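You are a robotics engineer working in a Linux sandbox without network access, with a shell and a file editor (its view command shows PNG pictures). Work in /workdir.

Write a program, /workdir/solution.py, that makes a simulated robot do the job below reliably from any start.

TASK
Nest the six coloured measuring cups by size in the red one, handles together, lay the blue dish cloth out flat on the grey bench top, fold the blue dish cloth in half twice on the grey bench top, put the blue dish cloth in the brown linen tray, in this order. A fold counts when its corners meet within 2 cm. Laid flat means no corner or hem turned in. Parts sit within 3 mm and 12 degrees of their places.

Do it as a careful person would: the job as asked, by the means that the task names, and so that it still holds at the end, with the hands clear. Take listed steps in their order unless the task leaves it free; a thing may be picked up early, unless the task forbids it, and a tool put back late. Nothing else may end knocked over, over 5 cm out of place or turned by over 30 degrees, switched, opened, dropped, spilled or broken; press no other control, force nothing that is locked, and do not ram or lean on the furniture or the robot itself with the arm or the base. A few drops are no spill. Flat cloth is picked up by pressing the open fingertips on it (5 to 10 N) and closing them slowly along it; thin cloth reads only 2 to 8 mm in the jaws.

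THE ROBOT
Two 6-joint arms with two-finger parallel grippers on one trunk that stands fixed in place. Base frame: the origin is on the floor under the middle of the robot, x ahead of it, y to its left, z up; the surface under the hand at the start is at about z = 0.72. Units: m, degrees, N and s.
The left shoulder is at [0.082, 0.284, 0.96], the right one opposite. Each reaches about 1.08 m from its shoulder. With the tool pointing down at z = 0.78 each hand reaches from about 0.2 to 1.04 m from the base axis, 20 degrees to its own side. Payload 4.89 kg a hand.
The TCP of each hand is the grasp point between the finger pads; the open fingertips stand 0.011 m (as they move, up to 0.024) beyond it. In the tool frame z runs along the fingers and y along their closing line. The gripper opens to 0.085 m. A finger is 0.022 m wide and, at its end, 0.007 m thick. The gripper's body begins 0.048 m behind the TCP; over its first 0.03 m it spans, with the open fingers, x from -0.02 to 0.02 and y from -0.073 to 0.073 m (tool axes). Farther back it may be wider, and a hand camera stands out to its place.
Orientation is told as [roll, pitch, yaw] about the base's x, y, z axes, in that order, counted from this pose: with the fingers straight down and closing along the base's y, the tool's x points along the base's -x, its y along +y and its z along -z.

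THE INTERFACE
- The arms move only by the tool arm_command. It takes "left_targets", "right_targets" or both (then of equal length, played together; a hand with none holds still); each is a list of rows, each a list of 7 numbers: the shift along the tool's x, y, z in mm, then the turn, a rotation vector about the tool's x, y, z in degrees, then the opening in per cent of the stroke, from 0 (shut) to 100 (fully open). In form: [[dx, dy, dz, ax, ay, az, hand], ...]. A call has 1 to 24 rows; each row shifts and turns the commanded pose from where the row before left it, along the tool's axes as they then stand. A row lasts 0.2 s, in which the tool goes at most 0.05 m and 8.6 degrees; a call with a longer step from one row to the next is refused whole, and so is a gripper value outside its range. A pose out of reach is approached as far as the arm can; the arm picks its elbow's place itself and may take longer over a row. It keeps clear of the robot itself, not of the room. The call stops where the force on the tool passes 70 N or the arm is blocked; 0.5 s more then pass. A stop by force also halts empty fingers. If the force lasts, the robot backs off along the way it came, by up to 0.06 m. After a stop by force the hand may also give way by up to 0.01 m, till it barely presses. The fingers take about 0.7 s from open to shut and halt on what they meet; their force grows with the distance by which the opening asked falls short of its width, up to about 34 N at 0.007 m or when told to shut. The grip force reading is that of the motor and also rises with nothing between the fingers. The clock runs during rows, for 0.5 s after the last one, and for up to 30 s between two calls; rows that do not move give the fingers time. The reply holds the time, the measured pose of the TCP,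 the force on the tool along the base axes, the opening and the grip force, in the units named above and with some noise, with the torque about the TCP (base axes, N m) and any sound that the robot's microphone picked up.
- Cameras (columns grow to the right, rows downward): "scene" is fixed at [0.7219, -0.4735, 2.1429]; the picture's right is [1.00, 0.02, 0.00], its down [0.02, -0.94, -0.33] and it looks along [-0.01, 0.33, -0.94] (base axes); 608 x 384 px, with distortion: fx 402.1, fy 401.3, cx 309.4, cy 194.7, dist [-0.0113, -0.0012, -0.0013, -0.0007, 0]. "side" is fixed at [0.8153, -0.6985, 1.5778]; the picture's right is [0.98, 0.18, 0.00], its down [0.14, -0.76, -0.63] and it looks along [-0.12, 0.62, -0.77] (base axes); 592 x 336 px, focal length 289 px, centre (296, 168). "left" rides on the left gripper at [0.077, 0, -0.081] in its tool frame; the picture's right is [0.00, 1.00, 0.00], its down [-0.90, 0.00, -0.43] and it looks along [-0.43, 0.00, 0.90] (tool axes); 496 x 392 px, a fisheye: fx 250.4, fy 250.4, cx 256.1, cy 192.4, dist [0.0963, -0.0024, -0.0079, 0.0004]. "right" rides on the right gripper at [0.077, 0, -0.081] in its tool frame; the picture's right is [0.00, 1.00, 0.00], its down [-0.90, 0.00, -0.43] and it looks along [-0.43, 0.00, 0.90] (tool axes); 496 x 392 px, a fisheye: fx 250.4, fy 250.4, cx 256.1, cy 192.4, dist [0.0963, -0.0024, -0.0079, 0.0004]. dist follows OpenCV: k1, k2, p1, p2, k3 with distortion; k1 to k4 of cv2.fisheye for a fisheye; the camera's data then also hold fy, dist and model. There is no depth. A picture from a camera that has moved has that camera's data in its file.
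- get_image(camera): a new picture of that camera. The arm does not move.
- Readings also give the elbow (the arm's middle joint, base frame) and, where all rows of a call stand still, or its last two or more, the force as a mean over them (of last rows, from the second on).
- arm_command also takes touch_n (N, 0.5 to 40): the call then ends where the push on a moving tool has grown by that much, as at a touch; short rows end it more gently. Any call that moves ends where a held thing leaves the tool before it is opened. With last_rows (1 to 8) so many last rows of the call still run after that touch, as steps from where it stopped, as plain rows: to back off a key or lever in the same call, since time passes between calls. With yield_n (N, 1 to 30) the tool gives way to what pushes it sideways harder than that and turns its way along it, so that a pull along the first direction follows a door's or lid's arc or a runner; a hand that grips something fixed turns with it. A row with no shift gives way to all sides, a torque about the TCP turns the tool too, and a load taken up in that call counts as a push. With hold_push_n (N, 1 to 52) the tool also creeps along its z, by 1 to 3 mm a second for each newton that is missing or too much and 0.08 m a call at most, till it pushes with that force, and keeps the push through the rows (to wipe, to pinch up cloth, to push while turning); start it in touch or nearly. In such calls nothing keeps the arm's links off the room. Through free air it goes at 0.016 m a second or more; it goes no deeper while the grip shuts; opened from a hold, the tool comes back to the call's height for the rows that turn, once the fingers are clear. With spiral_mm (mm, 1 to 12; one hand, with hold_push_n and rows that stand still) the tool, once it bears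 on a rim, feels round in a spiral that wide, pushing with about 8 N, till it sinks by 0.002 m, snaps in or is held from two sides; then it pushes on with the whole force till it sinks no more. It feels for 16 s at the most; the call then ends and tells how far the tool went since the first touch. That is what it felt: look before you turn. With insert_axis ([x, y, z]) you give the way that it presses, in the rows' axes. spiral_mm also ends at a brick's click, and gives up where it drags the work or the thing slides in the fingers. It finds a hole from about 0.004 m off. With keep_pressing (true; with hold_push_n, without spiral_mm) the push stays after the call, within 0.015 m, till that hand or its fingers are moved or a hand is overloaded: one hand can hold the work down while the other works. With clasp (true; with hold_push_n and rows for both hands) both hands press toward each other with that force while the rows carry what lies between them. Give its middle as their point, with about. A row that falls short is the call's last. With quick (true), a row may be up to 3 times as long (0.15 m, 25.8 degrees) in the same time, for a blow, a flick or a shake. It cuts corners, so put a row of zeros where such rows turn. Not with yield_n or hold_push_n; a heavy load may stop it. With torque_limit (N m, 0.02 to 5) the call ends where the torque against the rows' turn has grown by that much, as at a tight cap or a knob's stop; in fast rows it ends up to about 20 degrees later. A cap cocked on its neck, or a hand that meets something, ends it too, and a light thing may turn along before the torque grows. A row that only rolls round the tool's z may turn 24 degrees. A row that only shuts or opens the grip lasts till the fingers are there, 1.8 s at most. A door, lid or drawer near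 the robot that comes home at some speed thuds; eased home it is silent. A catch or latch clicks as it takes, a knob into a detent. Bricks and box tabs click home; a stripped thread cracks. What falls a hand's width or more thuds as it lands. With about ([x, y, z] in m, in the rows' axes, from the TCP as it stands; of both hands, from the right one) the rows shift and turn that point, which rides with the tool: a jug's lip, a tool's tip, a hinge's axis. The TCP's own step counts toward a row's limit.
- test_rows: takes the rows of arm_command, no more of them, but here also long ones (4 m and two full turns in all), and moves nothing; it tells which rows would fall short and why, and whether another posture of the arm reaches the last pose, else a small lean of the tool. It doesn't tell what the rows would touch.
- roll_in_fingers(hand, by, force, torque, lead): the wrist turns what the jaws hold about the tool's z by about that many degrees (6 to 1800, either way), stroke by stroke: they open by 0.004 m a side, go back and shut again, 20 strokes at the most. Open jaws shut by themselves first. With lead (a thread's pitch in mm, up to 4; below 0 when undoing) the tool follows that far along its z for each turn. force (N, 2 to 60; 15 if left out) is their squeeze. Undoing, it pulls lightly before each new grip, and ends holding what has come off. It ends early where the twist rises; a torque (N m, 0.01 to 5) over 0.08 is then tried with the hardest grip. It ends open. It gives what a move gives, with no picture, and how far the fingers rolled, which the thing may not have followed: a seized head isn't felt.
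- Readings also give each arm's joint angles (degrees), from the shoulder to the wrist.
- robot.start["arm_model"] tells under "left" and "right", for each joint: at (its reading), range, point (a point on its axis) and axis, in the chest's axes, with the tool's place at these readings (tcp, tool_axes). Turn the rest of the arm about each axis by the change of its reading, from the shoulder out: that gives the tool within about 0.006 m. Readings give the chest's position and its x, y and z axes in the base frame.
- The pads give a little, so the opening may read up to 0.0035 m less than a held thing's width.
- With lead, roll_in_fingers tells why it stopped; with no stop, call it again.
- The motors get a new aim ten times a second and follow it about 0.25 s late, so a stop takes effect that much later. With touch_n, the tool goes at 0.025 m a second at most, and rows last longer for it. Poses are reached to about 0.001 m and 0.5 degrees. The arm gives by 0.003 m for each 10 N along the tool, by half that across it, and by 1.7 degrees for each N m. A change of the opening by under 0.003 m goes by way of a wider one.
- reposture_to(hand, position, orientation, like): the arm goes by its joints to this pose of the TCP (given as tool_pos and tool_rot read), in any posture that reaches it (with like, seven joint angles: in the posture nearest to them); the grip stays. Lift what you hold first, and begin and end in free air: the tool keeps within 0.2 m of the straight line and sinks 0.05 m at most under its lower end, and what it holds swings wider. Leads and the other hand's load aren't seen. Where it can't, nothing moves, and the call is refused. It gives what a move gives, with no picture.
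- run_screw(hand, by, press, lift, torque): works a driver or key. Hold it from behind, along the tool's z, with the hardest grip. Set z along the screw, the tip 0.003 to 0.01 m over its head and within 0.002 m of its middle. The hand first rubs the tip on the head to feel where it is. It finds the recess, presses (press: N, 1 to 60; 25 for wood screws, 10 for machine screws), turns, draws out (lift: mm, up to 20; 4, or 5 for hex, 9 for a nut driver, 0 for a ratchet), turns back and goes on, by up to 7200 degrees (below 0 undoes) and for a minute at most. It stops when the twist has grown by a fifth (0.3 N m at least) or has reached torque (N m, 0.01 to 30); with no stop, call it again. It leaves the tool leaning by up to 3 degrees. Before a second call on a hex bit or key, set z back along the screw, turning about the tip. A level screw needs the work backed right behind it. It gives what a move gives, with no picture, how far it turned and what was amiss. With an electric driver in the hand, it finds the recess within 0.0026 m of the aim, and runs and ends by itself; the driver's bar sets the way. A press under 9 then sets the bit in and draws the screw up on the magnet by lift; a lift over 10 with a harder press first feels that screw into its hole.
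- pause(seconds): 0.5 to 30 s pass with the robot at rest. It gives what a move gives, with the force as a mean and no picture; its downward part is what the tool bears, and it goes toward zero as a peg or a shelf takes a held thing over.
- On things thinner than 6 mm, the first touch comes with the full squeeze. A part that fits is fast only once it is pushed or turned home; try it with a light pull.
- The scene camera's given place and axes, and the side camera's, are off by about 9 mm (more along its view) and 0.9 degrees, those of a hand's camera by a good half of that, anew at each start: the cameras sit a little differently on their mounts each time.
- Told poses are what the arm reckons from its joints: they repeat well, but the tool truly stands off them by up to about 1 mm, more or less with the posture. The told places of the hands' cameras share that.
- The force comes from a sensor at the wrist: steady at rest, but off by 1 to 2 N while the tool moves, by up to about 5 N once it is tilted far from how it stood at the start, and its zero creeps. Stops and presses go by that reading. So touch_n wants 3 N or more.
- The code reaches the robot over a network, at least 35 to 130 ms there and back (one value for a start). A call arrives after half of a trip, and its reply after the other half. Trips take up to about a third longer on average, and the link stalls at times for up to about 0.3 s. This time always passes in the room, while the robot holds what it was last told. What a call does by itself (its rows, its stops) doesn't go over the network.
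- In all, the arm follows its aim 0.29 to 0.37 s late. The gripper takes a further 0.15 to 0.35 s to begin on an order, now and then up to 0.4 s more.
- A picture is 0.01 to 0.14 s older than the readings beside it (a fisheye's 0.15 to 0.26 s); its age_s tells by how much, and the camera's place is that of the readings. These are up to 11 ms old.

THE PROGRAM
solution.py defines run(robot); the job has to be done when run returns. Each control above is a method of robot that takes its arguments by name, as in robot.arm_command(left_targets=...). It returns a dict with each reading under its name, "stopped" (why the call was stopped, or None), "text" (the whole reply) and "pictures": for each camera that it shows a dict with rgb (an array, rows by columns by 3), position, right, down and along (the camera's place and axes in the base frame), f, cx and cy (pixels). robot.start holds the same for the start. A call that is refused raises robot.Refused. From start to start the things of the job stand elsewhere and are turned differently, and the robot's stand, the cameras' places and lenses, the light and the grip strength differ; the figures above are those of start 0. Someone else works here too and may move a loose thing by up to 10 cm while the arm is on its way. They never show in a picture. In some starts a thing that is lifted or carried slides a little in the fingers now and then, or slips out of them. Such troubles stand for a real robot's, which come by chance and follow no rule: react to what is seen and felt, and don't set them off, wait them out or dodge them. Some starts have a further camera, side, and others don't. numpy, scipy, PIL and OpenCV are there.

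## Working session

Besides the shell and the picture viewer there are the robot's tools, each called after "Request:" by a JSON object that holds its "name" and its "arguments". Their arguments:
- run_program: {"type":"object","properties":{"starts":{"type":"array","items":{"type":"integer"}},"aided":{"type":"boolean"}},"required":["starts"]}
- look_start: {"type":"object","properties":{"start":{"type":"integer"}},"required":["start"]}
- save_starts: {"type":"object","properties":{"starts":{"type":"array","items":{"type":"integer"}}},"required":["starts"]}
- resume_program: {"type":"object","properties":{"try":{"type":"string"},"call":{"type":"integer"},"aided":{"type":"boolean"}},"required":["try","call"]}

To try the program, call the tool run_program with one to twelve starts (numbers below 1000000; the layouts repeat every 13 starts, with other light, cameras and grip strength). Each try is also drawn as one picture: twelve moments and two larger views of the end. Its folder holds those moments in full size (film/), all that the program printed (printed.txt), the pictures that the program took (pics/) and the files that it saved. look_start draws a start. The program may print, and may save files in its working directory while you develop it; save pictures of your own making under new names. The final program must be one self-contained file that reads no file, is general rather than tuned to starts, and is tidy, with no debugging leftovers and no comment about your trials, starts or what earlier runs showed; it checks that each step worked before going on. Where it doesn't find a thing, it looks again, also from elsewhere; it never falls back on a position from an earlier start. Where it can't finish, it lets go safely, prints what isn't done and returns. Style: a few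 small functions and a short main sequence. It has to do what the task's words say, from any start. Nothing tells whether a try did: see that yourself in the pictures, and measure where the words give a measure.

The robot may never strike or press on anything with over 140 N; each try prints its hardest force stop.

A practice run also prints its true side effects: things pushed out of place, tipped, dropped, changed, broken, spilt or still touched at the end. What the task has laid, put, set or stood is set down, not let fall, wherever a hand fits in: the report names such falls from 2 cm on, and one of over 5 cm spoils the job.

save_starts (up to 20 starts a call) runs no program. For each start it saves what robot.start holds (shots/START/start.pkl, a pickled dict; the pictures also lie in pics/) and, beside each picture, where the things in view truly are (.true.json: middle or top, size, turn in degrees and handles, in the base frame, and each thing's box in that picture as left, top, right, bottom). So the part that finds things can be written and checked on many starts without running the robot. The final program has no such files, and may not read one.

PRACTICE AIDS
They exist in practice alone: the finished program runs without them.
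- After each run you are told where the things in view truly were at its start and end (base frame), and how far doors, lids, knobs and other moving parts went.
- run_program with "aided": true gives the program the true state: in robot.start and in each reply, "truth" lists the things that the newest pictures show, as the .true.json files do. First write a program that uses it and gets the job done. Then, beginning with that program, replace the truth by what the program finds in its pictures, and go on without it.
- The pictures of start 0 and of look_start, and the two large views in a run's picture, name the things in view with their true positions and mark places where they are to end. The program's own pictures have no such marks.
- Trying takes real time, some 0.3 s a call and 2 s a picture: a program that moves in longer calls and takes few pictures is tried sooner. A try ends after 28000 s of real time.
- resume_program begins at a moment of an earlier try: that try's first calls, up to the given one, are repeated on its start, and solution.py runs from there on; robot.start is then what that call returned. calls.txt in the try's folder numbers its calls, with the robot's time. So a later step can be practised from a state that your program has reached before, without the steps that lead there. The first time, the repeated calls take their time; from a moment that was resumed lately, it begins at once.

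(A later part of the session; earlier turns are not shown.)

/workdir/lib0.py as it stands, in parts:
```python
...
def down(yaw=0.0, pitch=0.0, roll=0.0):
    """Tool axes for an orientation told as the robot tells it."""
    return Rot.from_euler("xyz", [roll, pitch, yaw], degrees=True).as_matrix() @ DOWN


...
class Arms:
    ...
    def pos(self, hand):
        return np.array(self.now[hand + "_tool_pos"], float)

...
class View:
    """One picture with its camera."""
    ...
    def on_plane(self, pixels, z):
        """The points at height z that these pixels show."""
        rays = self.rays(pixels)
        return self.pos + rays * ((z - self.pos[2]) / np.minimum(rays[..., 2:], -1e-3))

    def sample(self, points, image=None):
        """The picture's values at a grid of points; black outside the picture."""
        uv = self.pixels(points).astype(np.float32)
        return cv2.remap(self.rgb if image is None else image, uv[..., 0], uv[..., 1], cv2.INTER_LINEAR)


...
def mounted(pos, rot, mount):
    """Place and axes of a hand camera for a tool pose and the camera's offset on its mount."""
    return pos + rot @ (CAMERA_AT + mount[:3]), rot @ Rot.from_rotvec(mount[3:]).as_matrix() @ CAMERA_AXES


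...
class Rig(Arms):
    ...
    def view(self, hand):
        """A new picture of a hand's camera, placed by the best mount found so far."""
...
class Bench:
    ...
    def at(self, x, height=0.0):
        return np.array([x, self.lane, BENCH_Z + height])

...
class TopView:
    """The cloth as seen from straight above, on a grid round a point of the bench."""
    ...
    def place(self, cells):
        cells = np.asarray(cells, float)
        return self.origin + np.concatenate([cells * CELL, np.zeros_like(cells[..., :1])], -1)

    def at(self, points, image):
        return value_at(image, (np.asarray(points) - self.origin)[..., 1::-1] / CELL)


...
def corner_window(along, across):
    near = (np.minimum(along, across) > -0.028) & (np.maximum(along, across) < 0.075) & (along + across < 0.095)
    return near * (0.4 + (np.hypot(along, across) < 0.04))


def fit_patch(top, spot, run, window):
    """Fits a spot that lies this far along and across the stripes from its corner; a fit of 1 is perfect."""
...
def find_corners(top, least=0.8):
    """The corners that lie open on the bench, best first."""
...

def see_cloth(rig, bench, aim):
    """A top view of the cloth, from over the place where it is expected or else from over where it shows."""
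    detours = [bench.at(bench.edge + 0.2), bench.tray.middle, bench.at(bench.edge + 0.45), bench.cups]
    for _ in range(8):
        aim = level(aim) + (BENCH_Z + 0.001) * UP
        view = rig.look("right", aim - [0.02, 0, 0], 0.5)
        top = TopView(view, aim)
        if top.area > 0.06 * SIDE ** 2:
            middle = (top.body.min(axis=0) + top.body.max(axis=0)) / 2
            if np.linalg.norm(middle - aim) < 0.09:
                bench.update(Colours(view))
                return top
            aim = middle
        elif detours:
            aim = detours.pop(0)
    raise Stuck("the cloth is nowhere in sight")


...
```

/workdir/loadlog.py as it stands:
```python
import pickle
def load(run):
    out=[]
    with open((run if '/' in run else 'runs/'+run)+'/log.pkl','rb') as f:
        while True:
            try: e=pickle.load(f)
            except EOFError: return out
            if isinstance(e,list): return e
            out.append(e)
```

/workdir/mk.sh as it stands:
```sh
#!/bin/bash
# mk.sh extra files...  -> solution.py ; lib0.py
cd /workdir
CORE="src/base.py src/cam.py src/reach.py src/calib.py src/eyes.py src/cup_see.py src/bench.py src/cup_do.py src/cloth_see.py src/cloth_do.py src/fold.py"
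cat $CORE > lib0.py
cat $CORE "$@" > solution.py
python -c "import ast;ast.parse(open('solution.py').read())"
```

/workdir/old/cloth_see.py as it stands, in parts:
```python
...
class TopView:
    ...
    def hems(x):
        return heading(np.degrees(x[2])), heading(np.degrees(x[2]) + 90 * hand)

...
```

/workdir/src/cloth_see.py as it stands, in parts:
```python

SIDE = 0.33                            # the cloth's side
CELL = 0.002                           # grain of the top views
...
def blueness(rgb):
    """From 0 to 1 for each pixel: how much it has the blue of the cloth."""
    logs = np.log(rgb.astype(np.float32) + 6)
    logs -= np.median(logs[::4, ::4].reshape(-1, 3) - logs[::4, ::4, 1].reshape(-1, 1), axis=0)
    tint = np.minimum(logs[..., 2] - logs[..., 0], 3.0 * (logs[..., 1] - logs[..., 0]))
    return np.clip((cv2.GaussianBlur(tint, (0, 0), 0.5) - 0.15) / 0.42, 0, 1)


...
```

```bash
cd /workdir
cat src/cup_do.py
```

```text
GRIP_DEPTH = 0.013                     # how far the fingertips reach down a cup's side
ABOVE_CUPS = 0.11                      # what is this high over the bench passes over all cups
SEARCH = [(-0.07, 0), (-0.16, 0.12), (-0.16, -0.16), (0.1, 0.12), (0.1, -0.16), (-0.1, -0.42)]


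def rim_grip(cup, spin, lean):
    """The tool pose that holds a cup across its rim."""
    rot = cup.axes @ turn(UP, spin) @ turn([0, 1, 0], lean) @ DOWN
    return cup.rim + (GRIP_DEPTH - tip_reach(2 * CUPS[cup.name].radius)) * rot[:, 2], rot


def tipping_axis(cup):
    """The level axis about which a cup has fallen over."""
    return unit(np.cross(UP, cup.axes[:, 2]) if tilt_of(cup) < 140 else level(cup.axes[:, 0]))


def waist_grip(cup, side, lean):
    """The tool pose that holds a fallen cup by its waist, leaning toward its mouth."""
    across = tipping_axis(cup)
    along = turn(across, lean) @ -UP
    waist = cup.rim - CUP_HEIGHT / 2 * cup.axes[:, 2]
    return (waist + (0.009 - tip_reach(2 * CUPS[cup.name].radius)) * along,
            np.stack([np.cross(side * across, along), side * across, along], axis=1))


def cup_gap(cup):
    return min(2 * CUPS[cup.name].radius + 0.014, STROKE)


def finger_points(pos, rot, gap):
    """Points on the outside of both fingers, from their tips back to the gripper's body."""
    tip = tip_reach(gap)
    shape = [(gap / 2, tip), (gap / 2 + 0.008, tip), (gap / 2 + 0.014, tip - 0.02), (gap / 2 + 0.03, tip - 0.05)]
    return pos + np.array([[x, side * y, z] for x in (-0.011, 0, 0.011) for side in (1, -1) for y, z in shape]) @ rot.T


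def cup_distance(cups, points):
    """How far each point is from the nearest of these cups."""
    distances = []
    for cup in cups:
        x, y, z = ((points - cup.rim) @ cup.axes).T
        distances.append(np.max([np.hypot(x, y) - CUPS[cup.name].radius, z, -CUP_HEIGHT - z], axis=0))
        distances.append(np.max([np.abs(y) - HANDLE[1], x - HANDLE[0], -x, z, -HANDLE[2] - z], axis=0))
    return np.min(distances, axis=0)


def strain(pose, cup, neighbours):
    """Zero if the left hand reaches this grip on a cup and is clear of the bench and the other cups."""
    pos, rot = pose
    balls = pos + HAND_BALLS[2:, :3] @ rot.T
    room = np.r_[np.minimum(cup_distance(neighbours, balls), balls[:, 2] - lowest(cup)) - HAND_BALLS[2:, 3],
                 cup_distance(neighbours, finger_points(pos, rot, cup_gap(cup)))]
    beyond = max(stretch("left", p, rot) for p in (pos, pos - 0.04 * rot[:, 2])) - FULL_STRETCH
    wound = abs(wrist_roll("left", pos, rot)) - FULL_ROLL + 6
    return 400 * max(0.012 - room.min(), 0) + 500 * max(beyond, 0) + 3 * max(wound, 0)


def choose_grip(cup, neighbours, nest):
    """The spin and lean of the rim grip that suits best, both here and over the nest."""
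    def cost(grip):
        here, over = rim_grip(cup, *grip), cup._replace(rim=nest.rim + 0.05 * UP, axes=nest.axes)
        return (abs(grip[0]) / 40 + abs(grip[1]) / 15 + 2 * here[1][2, 2] ** 3
                + strain(here, cup, neighbours) + strain(rim_grip(over, *grip), over, neighbours))

    spins = [flip + spin for flip in (0, 180) for spin in (-35, -18, 0, 18, 35)]
    return min(itertools.product(spins, range(-30, 31, 6)), key=cost)


def bare_spots(colours, bench):
    """The places near the cups that lie farthest from any change of colour."""
    x, y = np.meshgrid(np.arange(bench.edge, bench.edge + 0.4, 0.004), np.arange(-0.3, 0.25, 0.004) + bench.cups[1])
    grid = np.stack([x, y, np.full(x.shape, BENCH_Z + 0.006)], axis=-1)
    tint = colours.vivid[..., None] * np.stack([np.cos(np.radians(colours.hue)), np.sin(np.radians(colours.hue))], axis=-1)
    layers = colours.view.sample(grid, np.dstack([tint, 1 - colours.black]).astype(np.float32))
    change = cv2.morphologyEx(cv2.blur(layers, (3, 3)), cv2.MORPH_GRADIENT, np.ones((5, 5))).max(axis=2)
    room = ndimage.distance_transform_edt(np.pad((change < 0.15) & (layers[..., 2] > 0.5), 1))[1:-1, 1:-1][::5, ::5]
    return grid[::5, ::5][room >= min(11, 0.9 * room.max())]


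class Nester:
    """Nests the cups with the left hand."""

    def __init__(self, rig, bench):
        self.rig, self.bench = rig, bench
        self.cups, self.nest, self.held = {}, ["red"], None     # held is a cup in the tool's frame

    def pose(self):
        return self.rig.pos("left"), self.rig.rot("left")

    def in_hand(self):
        pos, rot = self.pose()
        return self.held._replace(rim=pos + rot @ self.held.rim, axes=rot @ self.held.axes)

    def hold(self, cup):
        pos, rot = self.pose()
        self.held = cup._replace(rim=(cup.rim - pos) @ rot, axes=rot.T @ cup.axes)

    def holding(self):
        return abs(self.rig.width("left") - 2 * CUPS[self.held.name].radius + 0.002) < 0.005

    def pose_for(self, rim, axes):
        """The tool pose that brings the held cup to this place."""
        rot = axes @ self.held.axes.T
        return rim - rot @ self.held.rim, rot

    def neighbours(self, name):
        return [cup for cup in self.cups.values() if cup.name != name]

    def colours(self, view):
        """A picture's colours; the cup in the hand is measured anew and then blanked out."""
        colours = Colours(view)
        if self.held:
            cup = refine_cup(colours, self.in_hand(), (16, 12, 8, 5, 3, 2))
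            say('held', cup.fit, (cup.rim - self.in_hand().rim) * 1000, tilt_of(cup))
            if cup.fit > 0.4:
                self.hold(cup)
            colours.black[silhouette(view, self.in_hand()) > 0] = 1
        return colours

    def find(self, colours, name):
        """Notes a cup's pose if the picture shows it."""
        depth = self.nest.index(name) if name in self.nest else 0
        cup = find_cup(colours, name, BENCH_Z + NEST_STEP * (depth + bool(depth)), depth > 0)
        report(self.rig, colours, name, cup)
        if cup and cup.fit > 0.5:
            self.cups[name] = cup
            return cup

    def search(self, name):
        """Looks over the bench from several places till the cup shows; notes the loose cups on the way."""
        for shift in SEARCH:
            colours = self.colours(self.rig.look("left", self.bench.cups + [*shift, 0], 0.42))
            wanted = [name] if self.held else [n for n in CUPS if n == name or n not in self.nest]
            if name in [n for n in wanted if self.find(colours, n)]:
                return self.cups[name]
        raise Stuck(f"the {name} cup is nowhere in sight")

    def inspect(self, name):
        """A cup's pose from a close look; with a cup in the hand the look goes past that one."""
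        cup = self.cups.get(name)
        for _ in range(6):
            aim = cup or self.search(name)
            yaw = bearing(aim.axes[:, 0])
            target = aim.rim + 0.11 * heading(yaw + 90) * bool(self.held)
            cup = self.find(self.colours(self.rig.look("left", target, 0.22 + 0.04 * bool(self.held), yaw)), name)
            if cup and np.linalg.norm(cup.rim - aim.rim) < 0.03:
                return cup
        raise Stuck(f"the {name} cup can't be made out")

    def rise(self):
        """Takes the hand, and what it holds, up over all cups."""
        pos, rot = self.pose()
        low = lowest(self.in_hand()) if self.held else pos[2] - 0.04
        up = pos + max(BENCH_Z + ABOVE_CUPS - low, 0) * UP
        self.rig.move({"left": [(pos + 0.3 * (up - pos), None, None), (up, leaned("left", up, rot), None)]}, step=0.025)

    def carry(self, rim, axes):
        """Takes the held cup across at its height, then down to this place; tells whether it is still held."""
        pos, rot = self.pose_for(rim, axes)
        over = level(pos) + max(pos[2], self.rig.pos("left")[2]) * UP
        self.rig.move({"left": [(over, leaned("left", over, rot), None), (pos, rot, None)] + STILL * 2}, step=0.035)
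        return self.holding()

    def take(self, cup, grip):
        """Grips a cup after a last look at it and lifts it; tells whether the hand has it."""
        rig, (pos, rot) = self.rig, grip(cup)
        rig.go("left", pos - 0.09 * rot[:, 2], leaned("left", pos - 0.09 * rot[:, 2], rot), cup_gap(cup))
        for _ in range(3):
            rig.move({"left": [(pos - 0.035 * rot[:, 2] * (1 + (tilt_of(cup) > 50)), rot, None)] + STILL * 2})
            colours = Colours(rig.view("left"))
            cup = refine_cup(colours, cup, (12, 8, 5, 3, 2))
            report(rig, colours, cup.name, cup)
            if cup.fit < 0.45:
                return False
            aimed, (pos, rot) = pos, grip(cup)
            if np.linalg.norm(pos - aimed) < 0.006:
                break
        rig.go("left", pos - 0.02 * rot[:, 2] * (1 + (tilt_of(cup) > 50)), rot)
        if rig.go("left", pos, step=0.005, touch_n=4) or np.linalg.norm(rig.pos("left") - pos) > 0.003:
            say('blocked', rig.now['stopped'], rig.pos('left') - pos)
            return False
        rig.go("left", gap=0.0)
        self.hold(cup)
        say('width', rig.width('left'), rig.force('left'))
        if self.holding():
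            self.rise()
        return self.holding()

    def release(self):
        """Opens the fingers and draws them back, then up."""
        pos, rot = self.pose()
        gap = min(self.rig.width("left") + 0.016, STROKE)
        self.rig.move({"left": [(None, None, gap), *STILL, (pos - 0.04 * rot[:, 2], None, None)]}, step=0.02)
        self.held = None
        self.rise()
        self.rig.go("left", gap=STROKE)

    def stand_up(self, cup):
        """Sets a fallen cup down on a bare spot: a quarter turn more upright, or else where the hand can do that."""
        neighbours, quarter = self.neighbours(cup.name), min(tilt_of(cup), 94)
        spots = bare_spots(Colours(self.rig.look("left", self.bench.cups - [0.06, 0, 0], 0.45)), self.bench)

        def cost(option):
            side, lean, righting = option
            after = cup._replace(axes=turn(tipping_axis(cup), -righting) @ cup.axes)
            pos, rot = waist_grip(cup, side, lean)
            balls = (pos - cup.rim + HAND_BALLS[:, :3] @ rot.T) @ cup.axes @ after.axes.T + cup.rim
            low = (balls[2:, 2] - HAND_BALLS[2:, 3]).min() - lowest(after)
            return strain((pos, rot), cup, neighbours) + 400 * max(0.012 - low, 0) + 3 * (righting == 0) + abs(lean - righting / 2) / 40

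        side, lean, righting = min(itertools.product((1, -1), range(-30, 61, 5), (quarter, 0)), key=cost)
        say('stand', side, lean, righting, cost((side, lean, righting)), len(spots))
        if not self.take(cup, lambda seen: waist_grip(seen, side, lean)):
            return
        axes = turn(tipping_axis(cup), -righting) @ cup.axes
        places = [cup._replace(rim=spot + CUP_HEIGHT / 2 * level(turn(UP, yaw) @ axes[:, 2]), axes=turn(UP, yaw) @ axes)
                  for spot in spots[::1 + len(spots) // 40] for yaw in range(0, 360, 20)]
        places = [place._replace(rim=place.rim + (BENCH_Z + 0.006 - lowest(place)) * UP) for place in places]

        def crowding(place):
            regrip = waist_grip(place, 1, 45) if tilt_of(place) > 50 else rim_grip(place, 0, 0)
            room = cup_distance(neighbours, np.vstack(cup_parts(place))).min()
            return (strain(self.pose_for(place.rim, place.axes), place, neighbours) + strain(regrip, place, neighbours)
                    + 100 * max(0.04 - room, 0))

        place = min(places, key=crowding)
        say('place', place.rim, bearing(place.axes[:, 0]), crowding(place))
        self.rig.go("left", self.rig.pos("left") + 0.04 * UP, leaned("left", self.rig.pos("left") + 0.04 * UP, self.pose()[1]))
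        if self.carry(place.rim + 0.025 * UP, place.axes):
            s = self.rig.go("left", self.rig.pos("left") - 0.04 * UP, step=0.005, touch_n=3)
            say('set', s)
            self.cups[cup.name] = self.in_hand()

    def align(self):
        """Brings the held cup over the nest, handle over handle; gives the nest's top cup, or None if the cup is lost."""
        name = self.nest[-1]
        for _ in range(6):
            known = self.cups[name]
            if not self.carry(known.rim + (CUP_HEIGHT + 0.02) * UP, turn(UP, bearing(known.axes[:, 0]))):
                return None
            colours = self.colours(self.rig.view("left"))
            top = refine_cup(colours, known, (10, 6, 4, 3, 2), upright=True, turning=False)
            report(self.rig, colours, name, top)
            if top.fit < 0.45 or np.linalg.norm(level(top.rim - known.rim)) > 0.005:
                self.rise()
                self.inspect(name)
            elif np.linalg.norm(level(top.rim - self.in_hand().rim)) < 0.005 and tilt_of(self.in_hand()) < 5:
                self.cups[name] = top
                return top

    def insert(self):
        """Lowers the held cup into the nest till the fingertips are just over it; tells whether it got there."""
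        for _ in range(3):
            top = self.align()
            if top is None:
                return False
            pos, rot = self.pose_for(top.rim, top.axes)
            pos = pos + max(top.rim[2] + 0.002 - finger_points(pos, rot, self.rig.width("left"))[:, 2].min(), 0.006) * UP
            self.rig.go("left", level(pos) + (self.rig.pos("left")[2] - 0.012) * UP, rot)
            s = self.rig.go("left", pos, step=0.005, touch_n=4)
            say('insert', s, (self.rig.pos('left') - pos) * 1000, self.rig.force('left'))
            if self.rig.pos("left")[2] < pos[2] + 0.008:
                return True
            self.rise()
        return False

    def seated(self, name):
        """Whether a close look shows the cup down in the nest, with its handle on the others."""
        top = self.cups[self.nest[-1]]
        expected = top._replace(name=name, rim=top.rim + NEST_STEP * UP, nested=True)
        colours = Colours(self.rig.look("left", expected.rim, 0.17, bearing(top.axes[:, 0])))
        cup = refine_cup(colours, expected, (6, 4, 3, 2))
        report(self.rig, colours, name, cup)
        say('seated', (cup.rim - expected.rim) * 1000, tilt_of(cup), wrap(bearing(cup.axes[:, 0]) - bearing(top.axes[:, 0])))
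        if cup.fit > 0.45 and np.linalg.norm(cup.rim - expected.rim) < 0.006 and cup.axes[:, 0] @ top.axes[:, 0] > 0.99:
            self.cups[name] = cup._replace(axes=top.axes)
            return True
        return False

    def add(self, name):
        """Puts a cup into the nest, however often it has to be picked up for that."""
        for _ in range(8):
            cup, lowered = self.inspect(name), False
            if tilt_of(cup) > 50:
                self.stand_up(cup)
            else:
                grip = choose_grip(cup, self.neighbours(name), self.cups[self.nest[-1]])
                say('grip', name, grip)
                lowered = self.take(cup, lambda seen: rim_grip(seen, *grip)) and self.insert()
            say('TRY', name, lowered, self.rig.now['time_s'], self.rig.width('left'))
            self.release()
            if lowered and self.seated(name):
                return self.nest.append(name)
        raise Stuck(f"the {name} cup isn't nested")


def nest_cups(rig, bench):
    nester = Nester(rig, bench)
    nester.inspect("red")
    for name in list(CUPS)[1:]:
        nester.add(name)
    bench.nest = list(nester.cups.values())
```

```bash
cd /workdir && cp -r src old/src_025 && python - <<'E'
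import re
def sub(path, old, new, count=1):
    s=open(path).read(); assert old in s, (path, old); open(path,'w').write(s.replace(old,new,count))
sub('src/cloth_see.py', 'def see_cloth(', '''def closer_corner(view, corner):
    """A corner as a close look shows it, or None; its fit now tells how much of its very tip lies in place."""
    top = TopView(view, corner.pos, 0.12)
    for spot in find_corners(top) if top.area > 0.002 else []:
        if np.linalg.norm(spot.pos - corner.pos) < 0.03 and spot.hems[0] @ corner.hems[0] > 0.9:
            spot = fit_patch(top, spot, (0, 0), lambda along, across: corner_window(along, across) * (along + across > 0.024))
            tip = np.array([[0.003, 0.003], [0.006, 0.003], [0.003, 0.005]]) + [0, 0.008 * spot.kind]
            return spot._replace(fit=top.at(spot.pos + tip @ spot.hems, top.blue).mean())


def see_cloth(''')
E
./mk.sh && cat > t12.py <<'E'
import sys
from lib0 import *
from loadlog import load
def view_of(e):
    tag,hand,d=e; v=View(d['pictures'][hand])
    r,p,y=d[hand+'_tool_rot']; v.pos,v.axes=mounted(np.array(d[hand+'_tool_pos']),down(y,p,r),d['mount'][0])
    return v,d
for a in sys.argv[1:]:
    run,idx=a.split(':'); L=load('runs/'+run)
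    for i in idx.split(','):
        v,d=view_of(L[int(i)]); c=[t for t in d['truth'] if t['name']=='blue dish cloth'][0]; oc=np.array(c['own_corners'])
        mid=oc.mean(0); mid[2]=0.721; out=[]
        for k in find_corners(TopView(v,mid)):
            if v.pos[2]<1.05 and np.linalg.norm((k.pos-v.pos)[:2])>0.14: continue
            s=closer_corner(v,k); j=np.linalg.norm(oc-k.pos,axis=1).argmin()
            out.append('c%d k%d '%(j,k.kind)+('None' if s is None else '%.2f %s'%(s.fit,((oc[j]-s.pos)@s.hems.T*1000).round().astype(int))))
        print(run,i,' | '.join(sorted(out)))
E
python t12.py 026_start145:2,3,4,5,6,7 027_start147:2,3,4,5,6,7 025_start141:33,36 025_start140:30 025_start144:30 025_start142:31,32 024_start126:10,12 024_start127:14
```

```text
026_start145 2 c0 k0 0.69 [-2 -2] | c1 k1 0.96 [3 1] | c2 k1 0.99 [-1 -3] | c3 k0 0.00 [12 14]
026_start145 3 c0 k0 1.00 [-3 -1] | c0 k1 1.00 [-2 93]
026_start145 4 c1 k1 0.90 [ 2 -2]
026_start145 5 c2 k1 1.00 [ 1 -5]
026_start145 6 c3 k0 0.00 [14 15] | c3 k0 1.00 [14 95]
026_start145 7 c3 k0 0.00 [15 16] | c3 k0 1.00 [15 95]
027_start147 2 c0 k0 0.58 [ 1 -4] | c1 k1 0.97 [11 15] | c2 k1 0.92 [2 0] | c3 k0 0.30 [-1  1]
027_start147 3 c0 k0 0.82 [87 -1] | c0 k0 0.96 [0 1]
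027_start147 4 c1 k1 1.00 [14  9] | c1 k1 1.00 [84  7]
027_start147 5 c2 k1 1.00 [ 2 -5]
027_start147 6 c3 k0 0.97 [2 2]
027_start147 7 c1 k1 0.97 [14  9] | c1 k1 1.00 [89  8]
025_start141 33 c0 k0 0.90 [ 4 -5] | c1 k1 0.01 [14  5] | c2 k1 1.00 [-1 -1] | c3 k0 0.09 [1 0]
025_start141 36 c0 k0 0.77 [ 3 -4] | c1 k1 0.22 [5 0] | c2 k1 1.00 [-3 -2] | c3 k0 0.16 [-2  0]
025_start140 30 c0 k0 0.79 [-4  0] | c1 k1 0.32 [ 6 -4] | c2 k1 1.00 [-3 -3] | c3 k0 0.76 [1 1]
025_start144 30 c0 k0 0.13 [0 0] | c1 k1 1.00 [ 0 -1] | c2 k1 1.00 [ 0 -3] | c3 k0 0.47 [ 0 -2]
025_start142 31 c0 k0 0.72 [-1  2] | c1 k1 0.88 [-2 -3] | c2 k1 0.97 [-3  2] | c3 k1 0.99 [ 14 -11]
025_start142 32 c0 k0 0.76 [-7  0] | c1 k1 1.00 [-4 -2] | c2 k1 1.00 [ 2 -2] | c3 k0 0.26 [5 3]
024_start126 10 c0 k0 0.81 [-4  7] | c1 k1 0.01 [20 11] | c2 k1 1.00 [  1 -10] | c3 k0 0.50 [2 8]
024_start126 12 c0 k0 0.79 [0 5] | c1 k1 0.01 [20 11] | c2 k1 0.14 [ 2 -7] | c3 k0 0.55 [0 6]
024_start127 14 c0 k0 0.51 [0 1] | c1 k1 0.77 [ 3 -4] | c2 k1 0.89 [-2 -2] | c3 k0 0.00 [14 15]
```

```bash
cd /workdir && python - <<'E'
def sub(path, old, new, count=1):
    s=open(path).read(); assert old in s, (path, old); open(path,'w').write(s.replace(old,new,count))
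sub('src/cloth_see.py','SIDE = 0.33 ','SIDE = 0.332')
s=open('src/cloth_see.py').read(); i=s.index('def closer_corner'); j=s.index('def see_cloth(')
open('src/cloth_see.py','w').write(s[:i]+'''def closer_corner(view, corner):
    """A corner as a close look shows it, or None; its fit now tells how much of the blue at its tip lies in place."""
    def window(along, across):
        return (np.minimum(along, across) > -0.01) * (np.maximum(along, across) < 0.045) * (np.maximum(along, across) > 0.02)

    top = TopView(view, corner.pos, 0.12)
    for spot in find_corners(top) if top.area > 0.002 else []:
        if np.linalg.norm(spot.pos - corner.pos) < 0.03 and spot.hems[0] @ corner.hems[0] > 0.9:
            spot = fit_patch(top, spot, (0, 0), window)
            tip = np.array([[0.0025, 0.0025], [0.004, 0.0025], [0.006, 0.0025]]) + [0, 0.01 * spot.kind]
            return spot._replace(fit=view.sample((spot.pos + tip @ spot.hems)[None], blueness(view.rgb)).mean())


'''+s[j:])
E
./mk.sh; python t12.py 026_start145:3,4,5,6,7,8,9 027_start147:3,4,5,6,7,8,9 | sed 's/| c. k. [0-9.]* \[[ 0-9-]*[0-9][0-9][ 0-9-]*\]$//'
```

```text
026_start145 3 c0 k0 1.00 [-3 -1] 
026_start145 4 c1 k1 1.00 [ 0 -1]
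026_start145 5 c2 k1 1.00 [ 1 -4]
026_start145 6 c3 k0 0.00 [15 16] 
026_start145 7 c3 k0 0.00 [15 17] 
026_start145 8 c3 k0 0.00 [15 16] 
026_start145 9 c3 k0 0.00 [14 16] 
027_start147 3 c0 k0 0.96 [0 0] 
027_start147 4 c1 k1 0.98 [14 11] 
027_start147 5 c2 k1 1.00 [ 2 -3]
027_start147 6 c3 k0 1.00 [2 1]
027_start147 7 c1 k1 0.99 [14 11] 
027_start147 8 c1 k1 1.00 [122  13] 
027_start147 9 c1 k1 0.99 [15 12] 
```

```bash
cd /workdir && cat > t13.py <<'E'
import sys
from lib0 import *
from loadlog import load
exec(open('t12.py').read().split('for a in')[0])
tiles=[]
for a in sys.argv[2:]:
    run,idx=a.split(':'); L=load('runs/'+run)
    for i in idx.split(','):
        v,d=view_of(L[int(i)]); c=[t for t in d['truth'] if t['name']=='blue dish cloth'][0]; oc=np.array(c['own_corners'])
        k=oc[np.linalg.norm(oc-v.on_plane(v.centre+[0,-50],0.72),axis=1).argmin()]; k[2]=0.721
        cs=[c for c in find_corners(TopView(v,k,0.12)) if np.linalg.norm(c.pos-k)<0.035]
        if not cs: continue
        s=closer_corner(v,cs[0])
        g=np.stack(np.mgrid[-60:200,-60:200],-1)*0.00025; pts=s.pos+g@s.hems
        im=v.sample(pts)[:,:,::-1].copy(); b=(v.sample(pts,blueness(v.rgb))*255).astype(np.uint8); b=np.dstack([b]*3)
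        for x in (im,b):
            cv2.line(x,(60,60),(60,260),(0,0,255));cv2.line(x,(60,60),(260,60),(0,0,255));cv2.line(x,(60+40*s.kind,60),(60+40*s.kind,260),(0,255,0))
        cv2.putText(im,'%s:%s %.2f'%(run[-3:],i,s.fit),(2,12),0,0.45,(0,0,255)); tiles.append(np.vstack([im,b]))
while len(tiles)%7: tiles.append(tiles[0]*0)
cv2.imwrite(sys.argv[1],np.vstack([np.hstack(tiles[i:i+7]) for i in range(0,len(tiles),7)]))
E
python t13.py view/a.png 026_start145:4,5,6 027_start147:4,5,7,9
```

```text
(no output)
```

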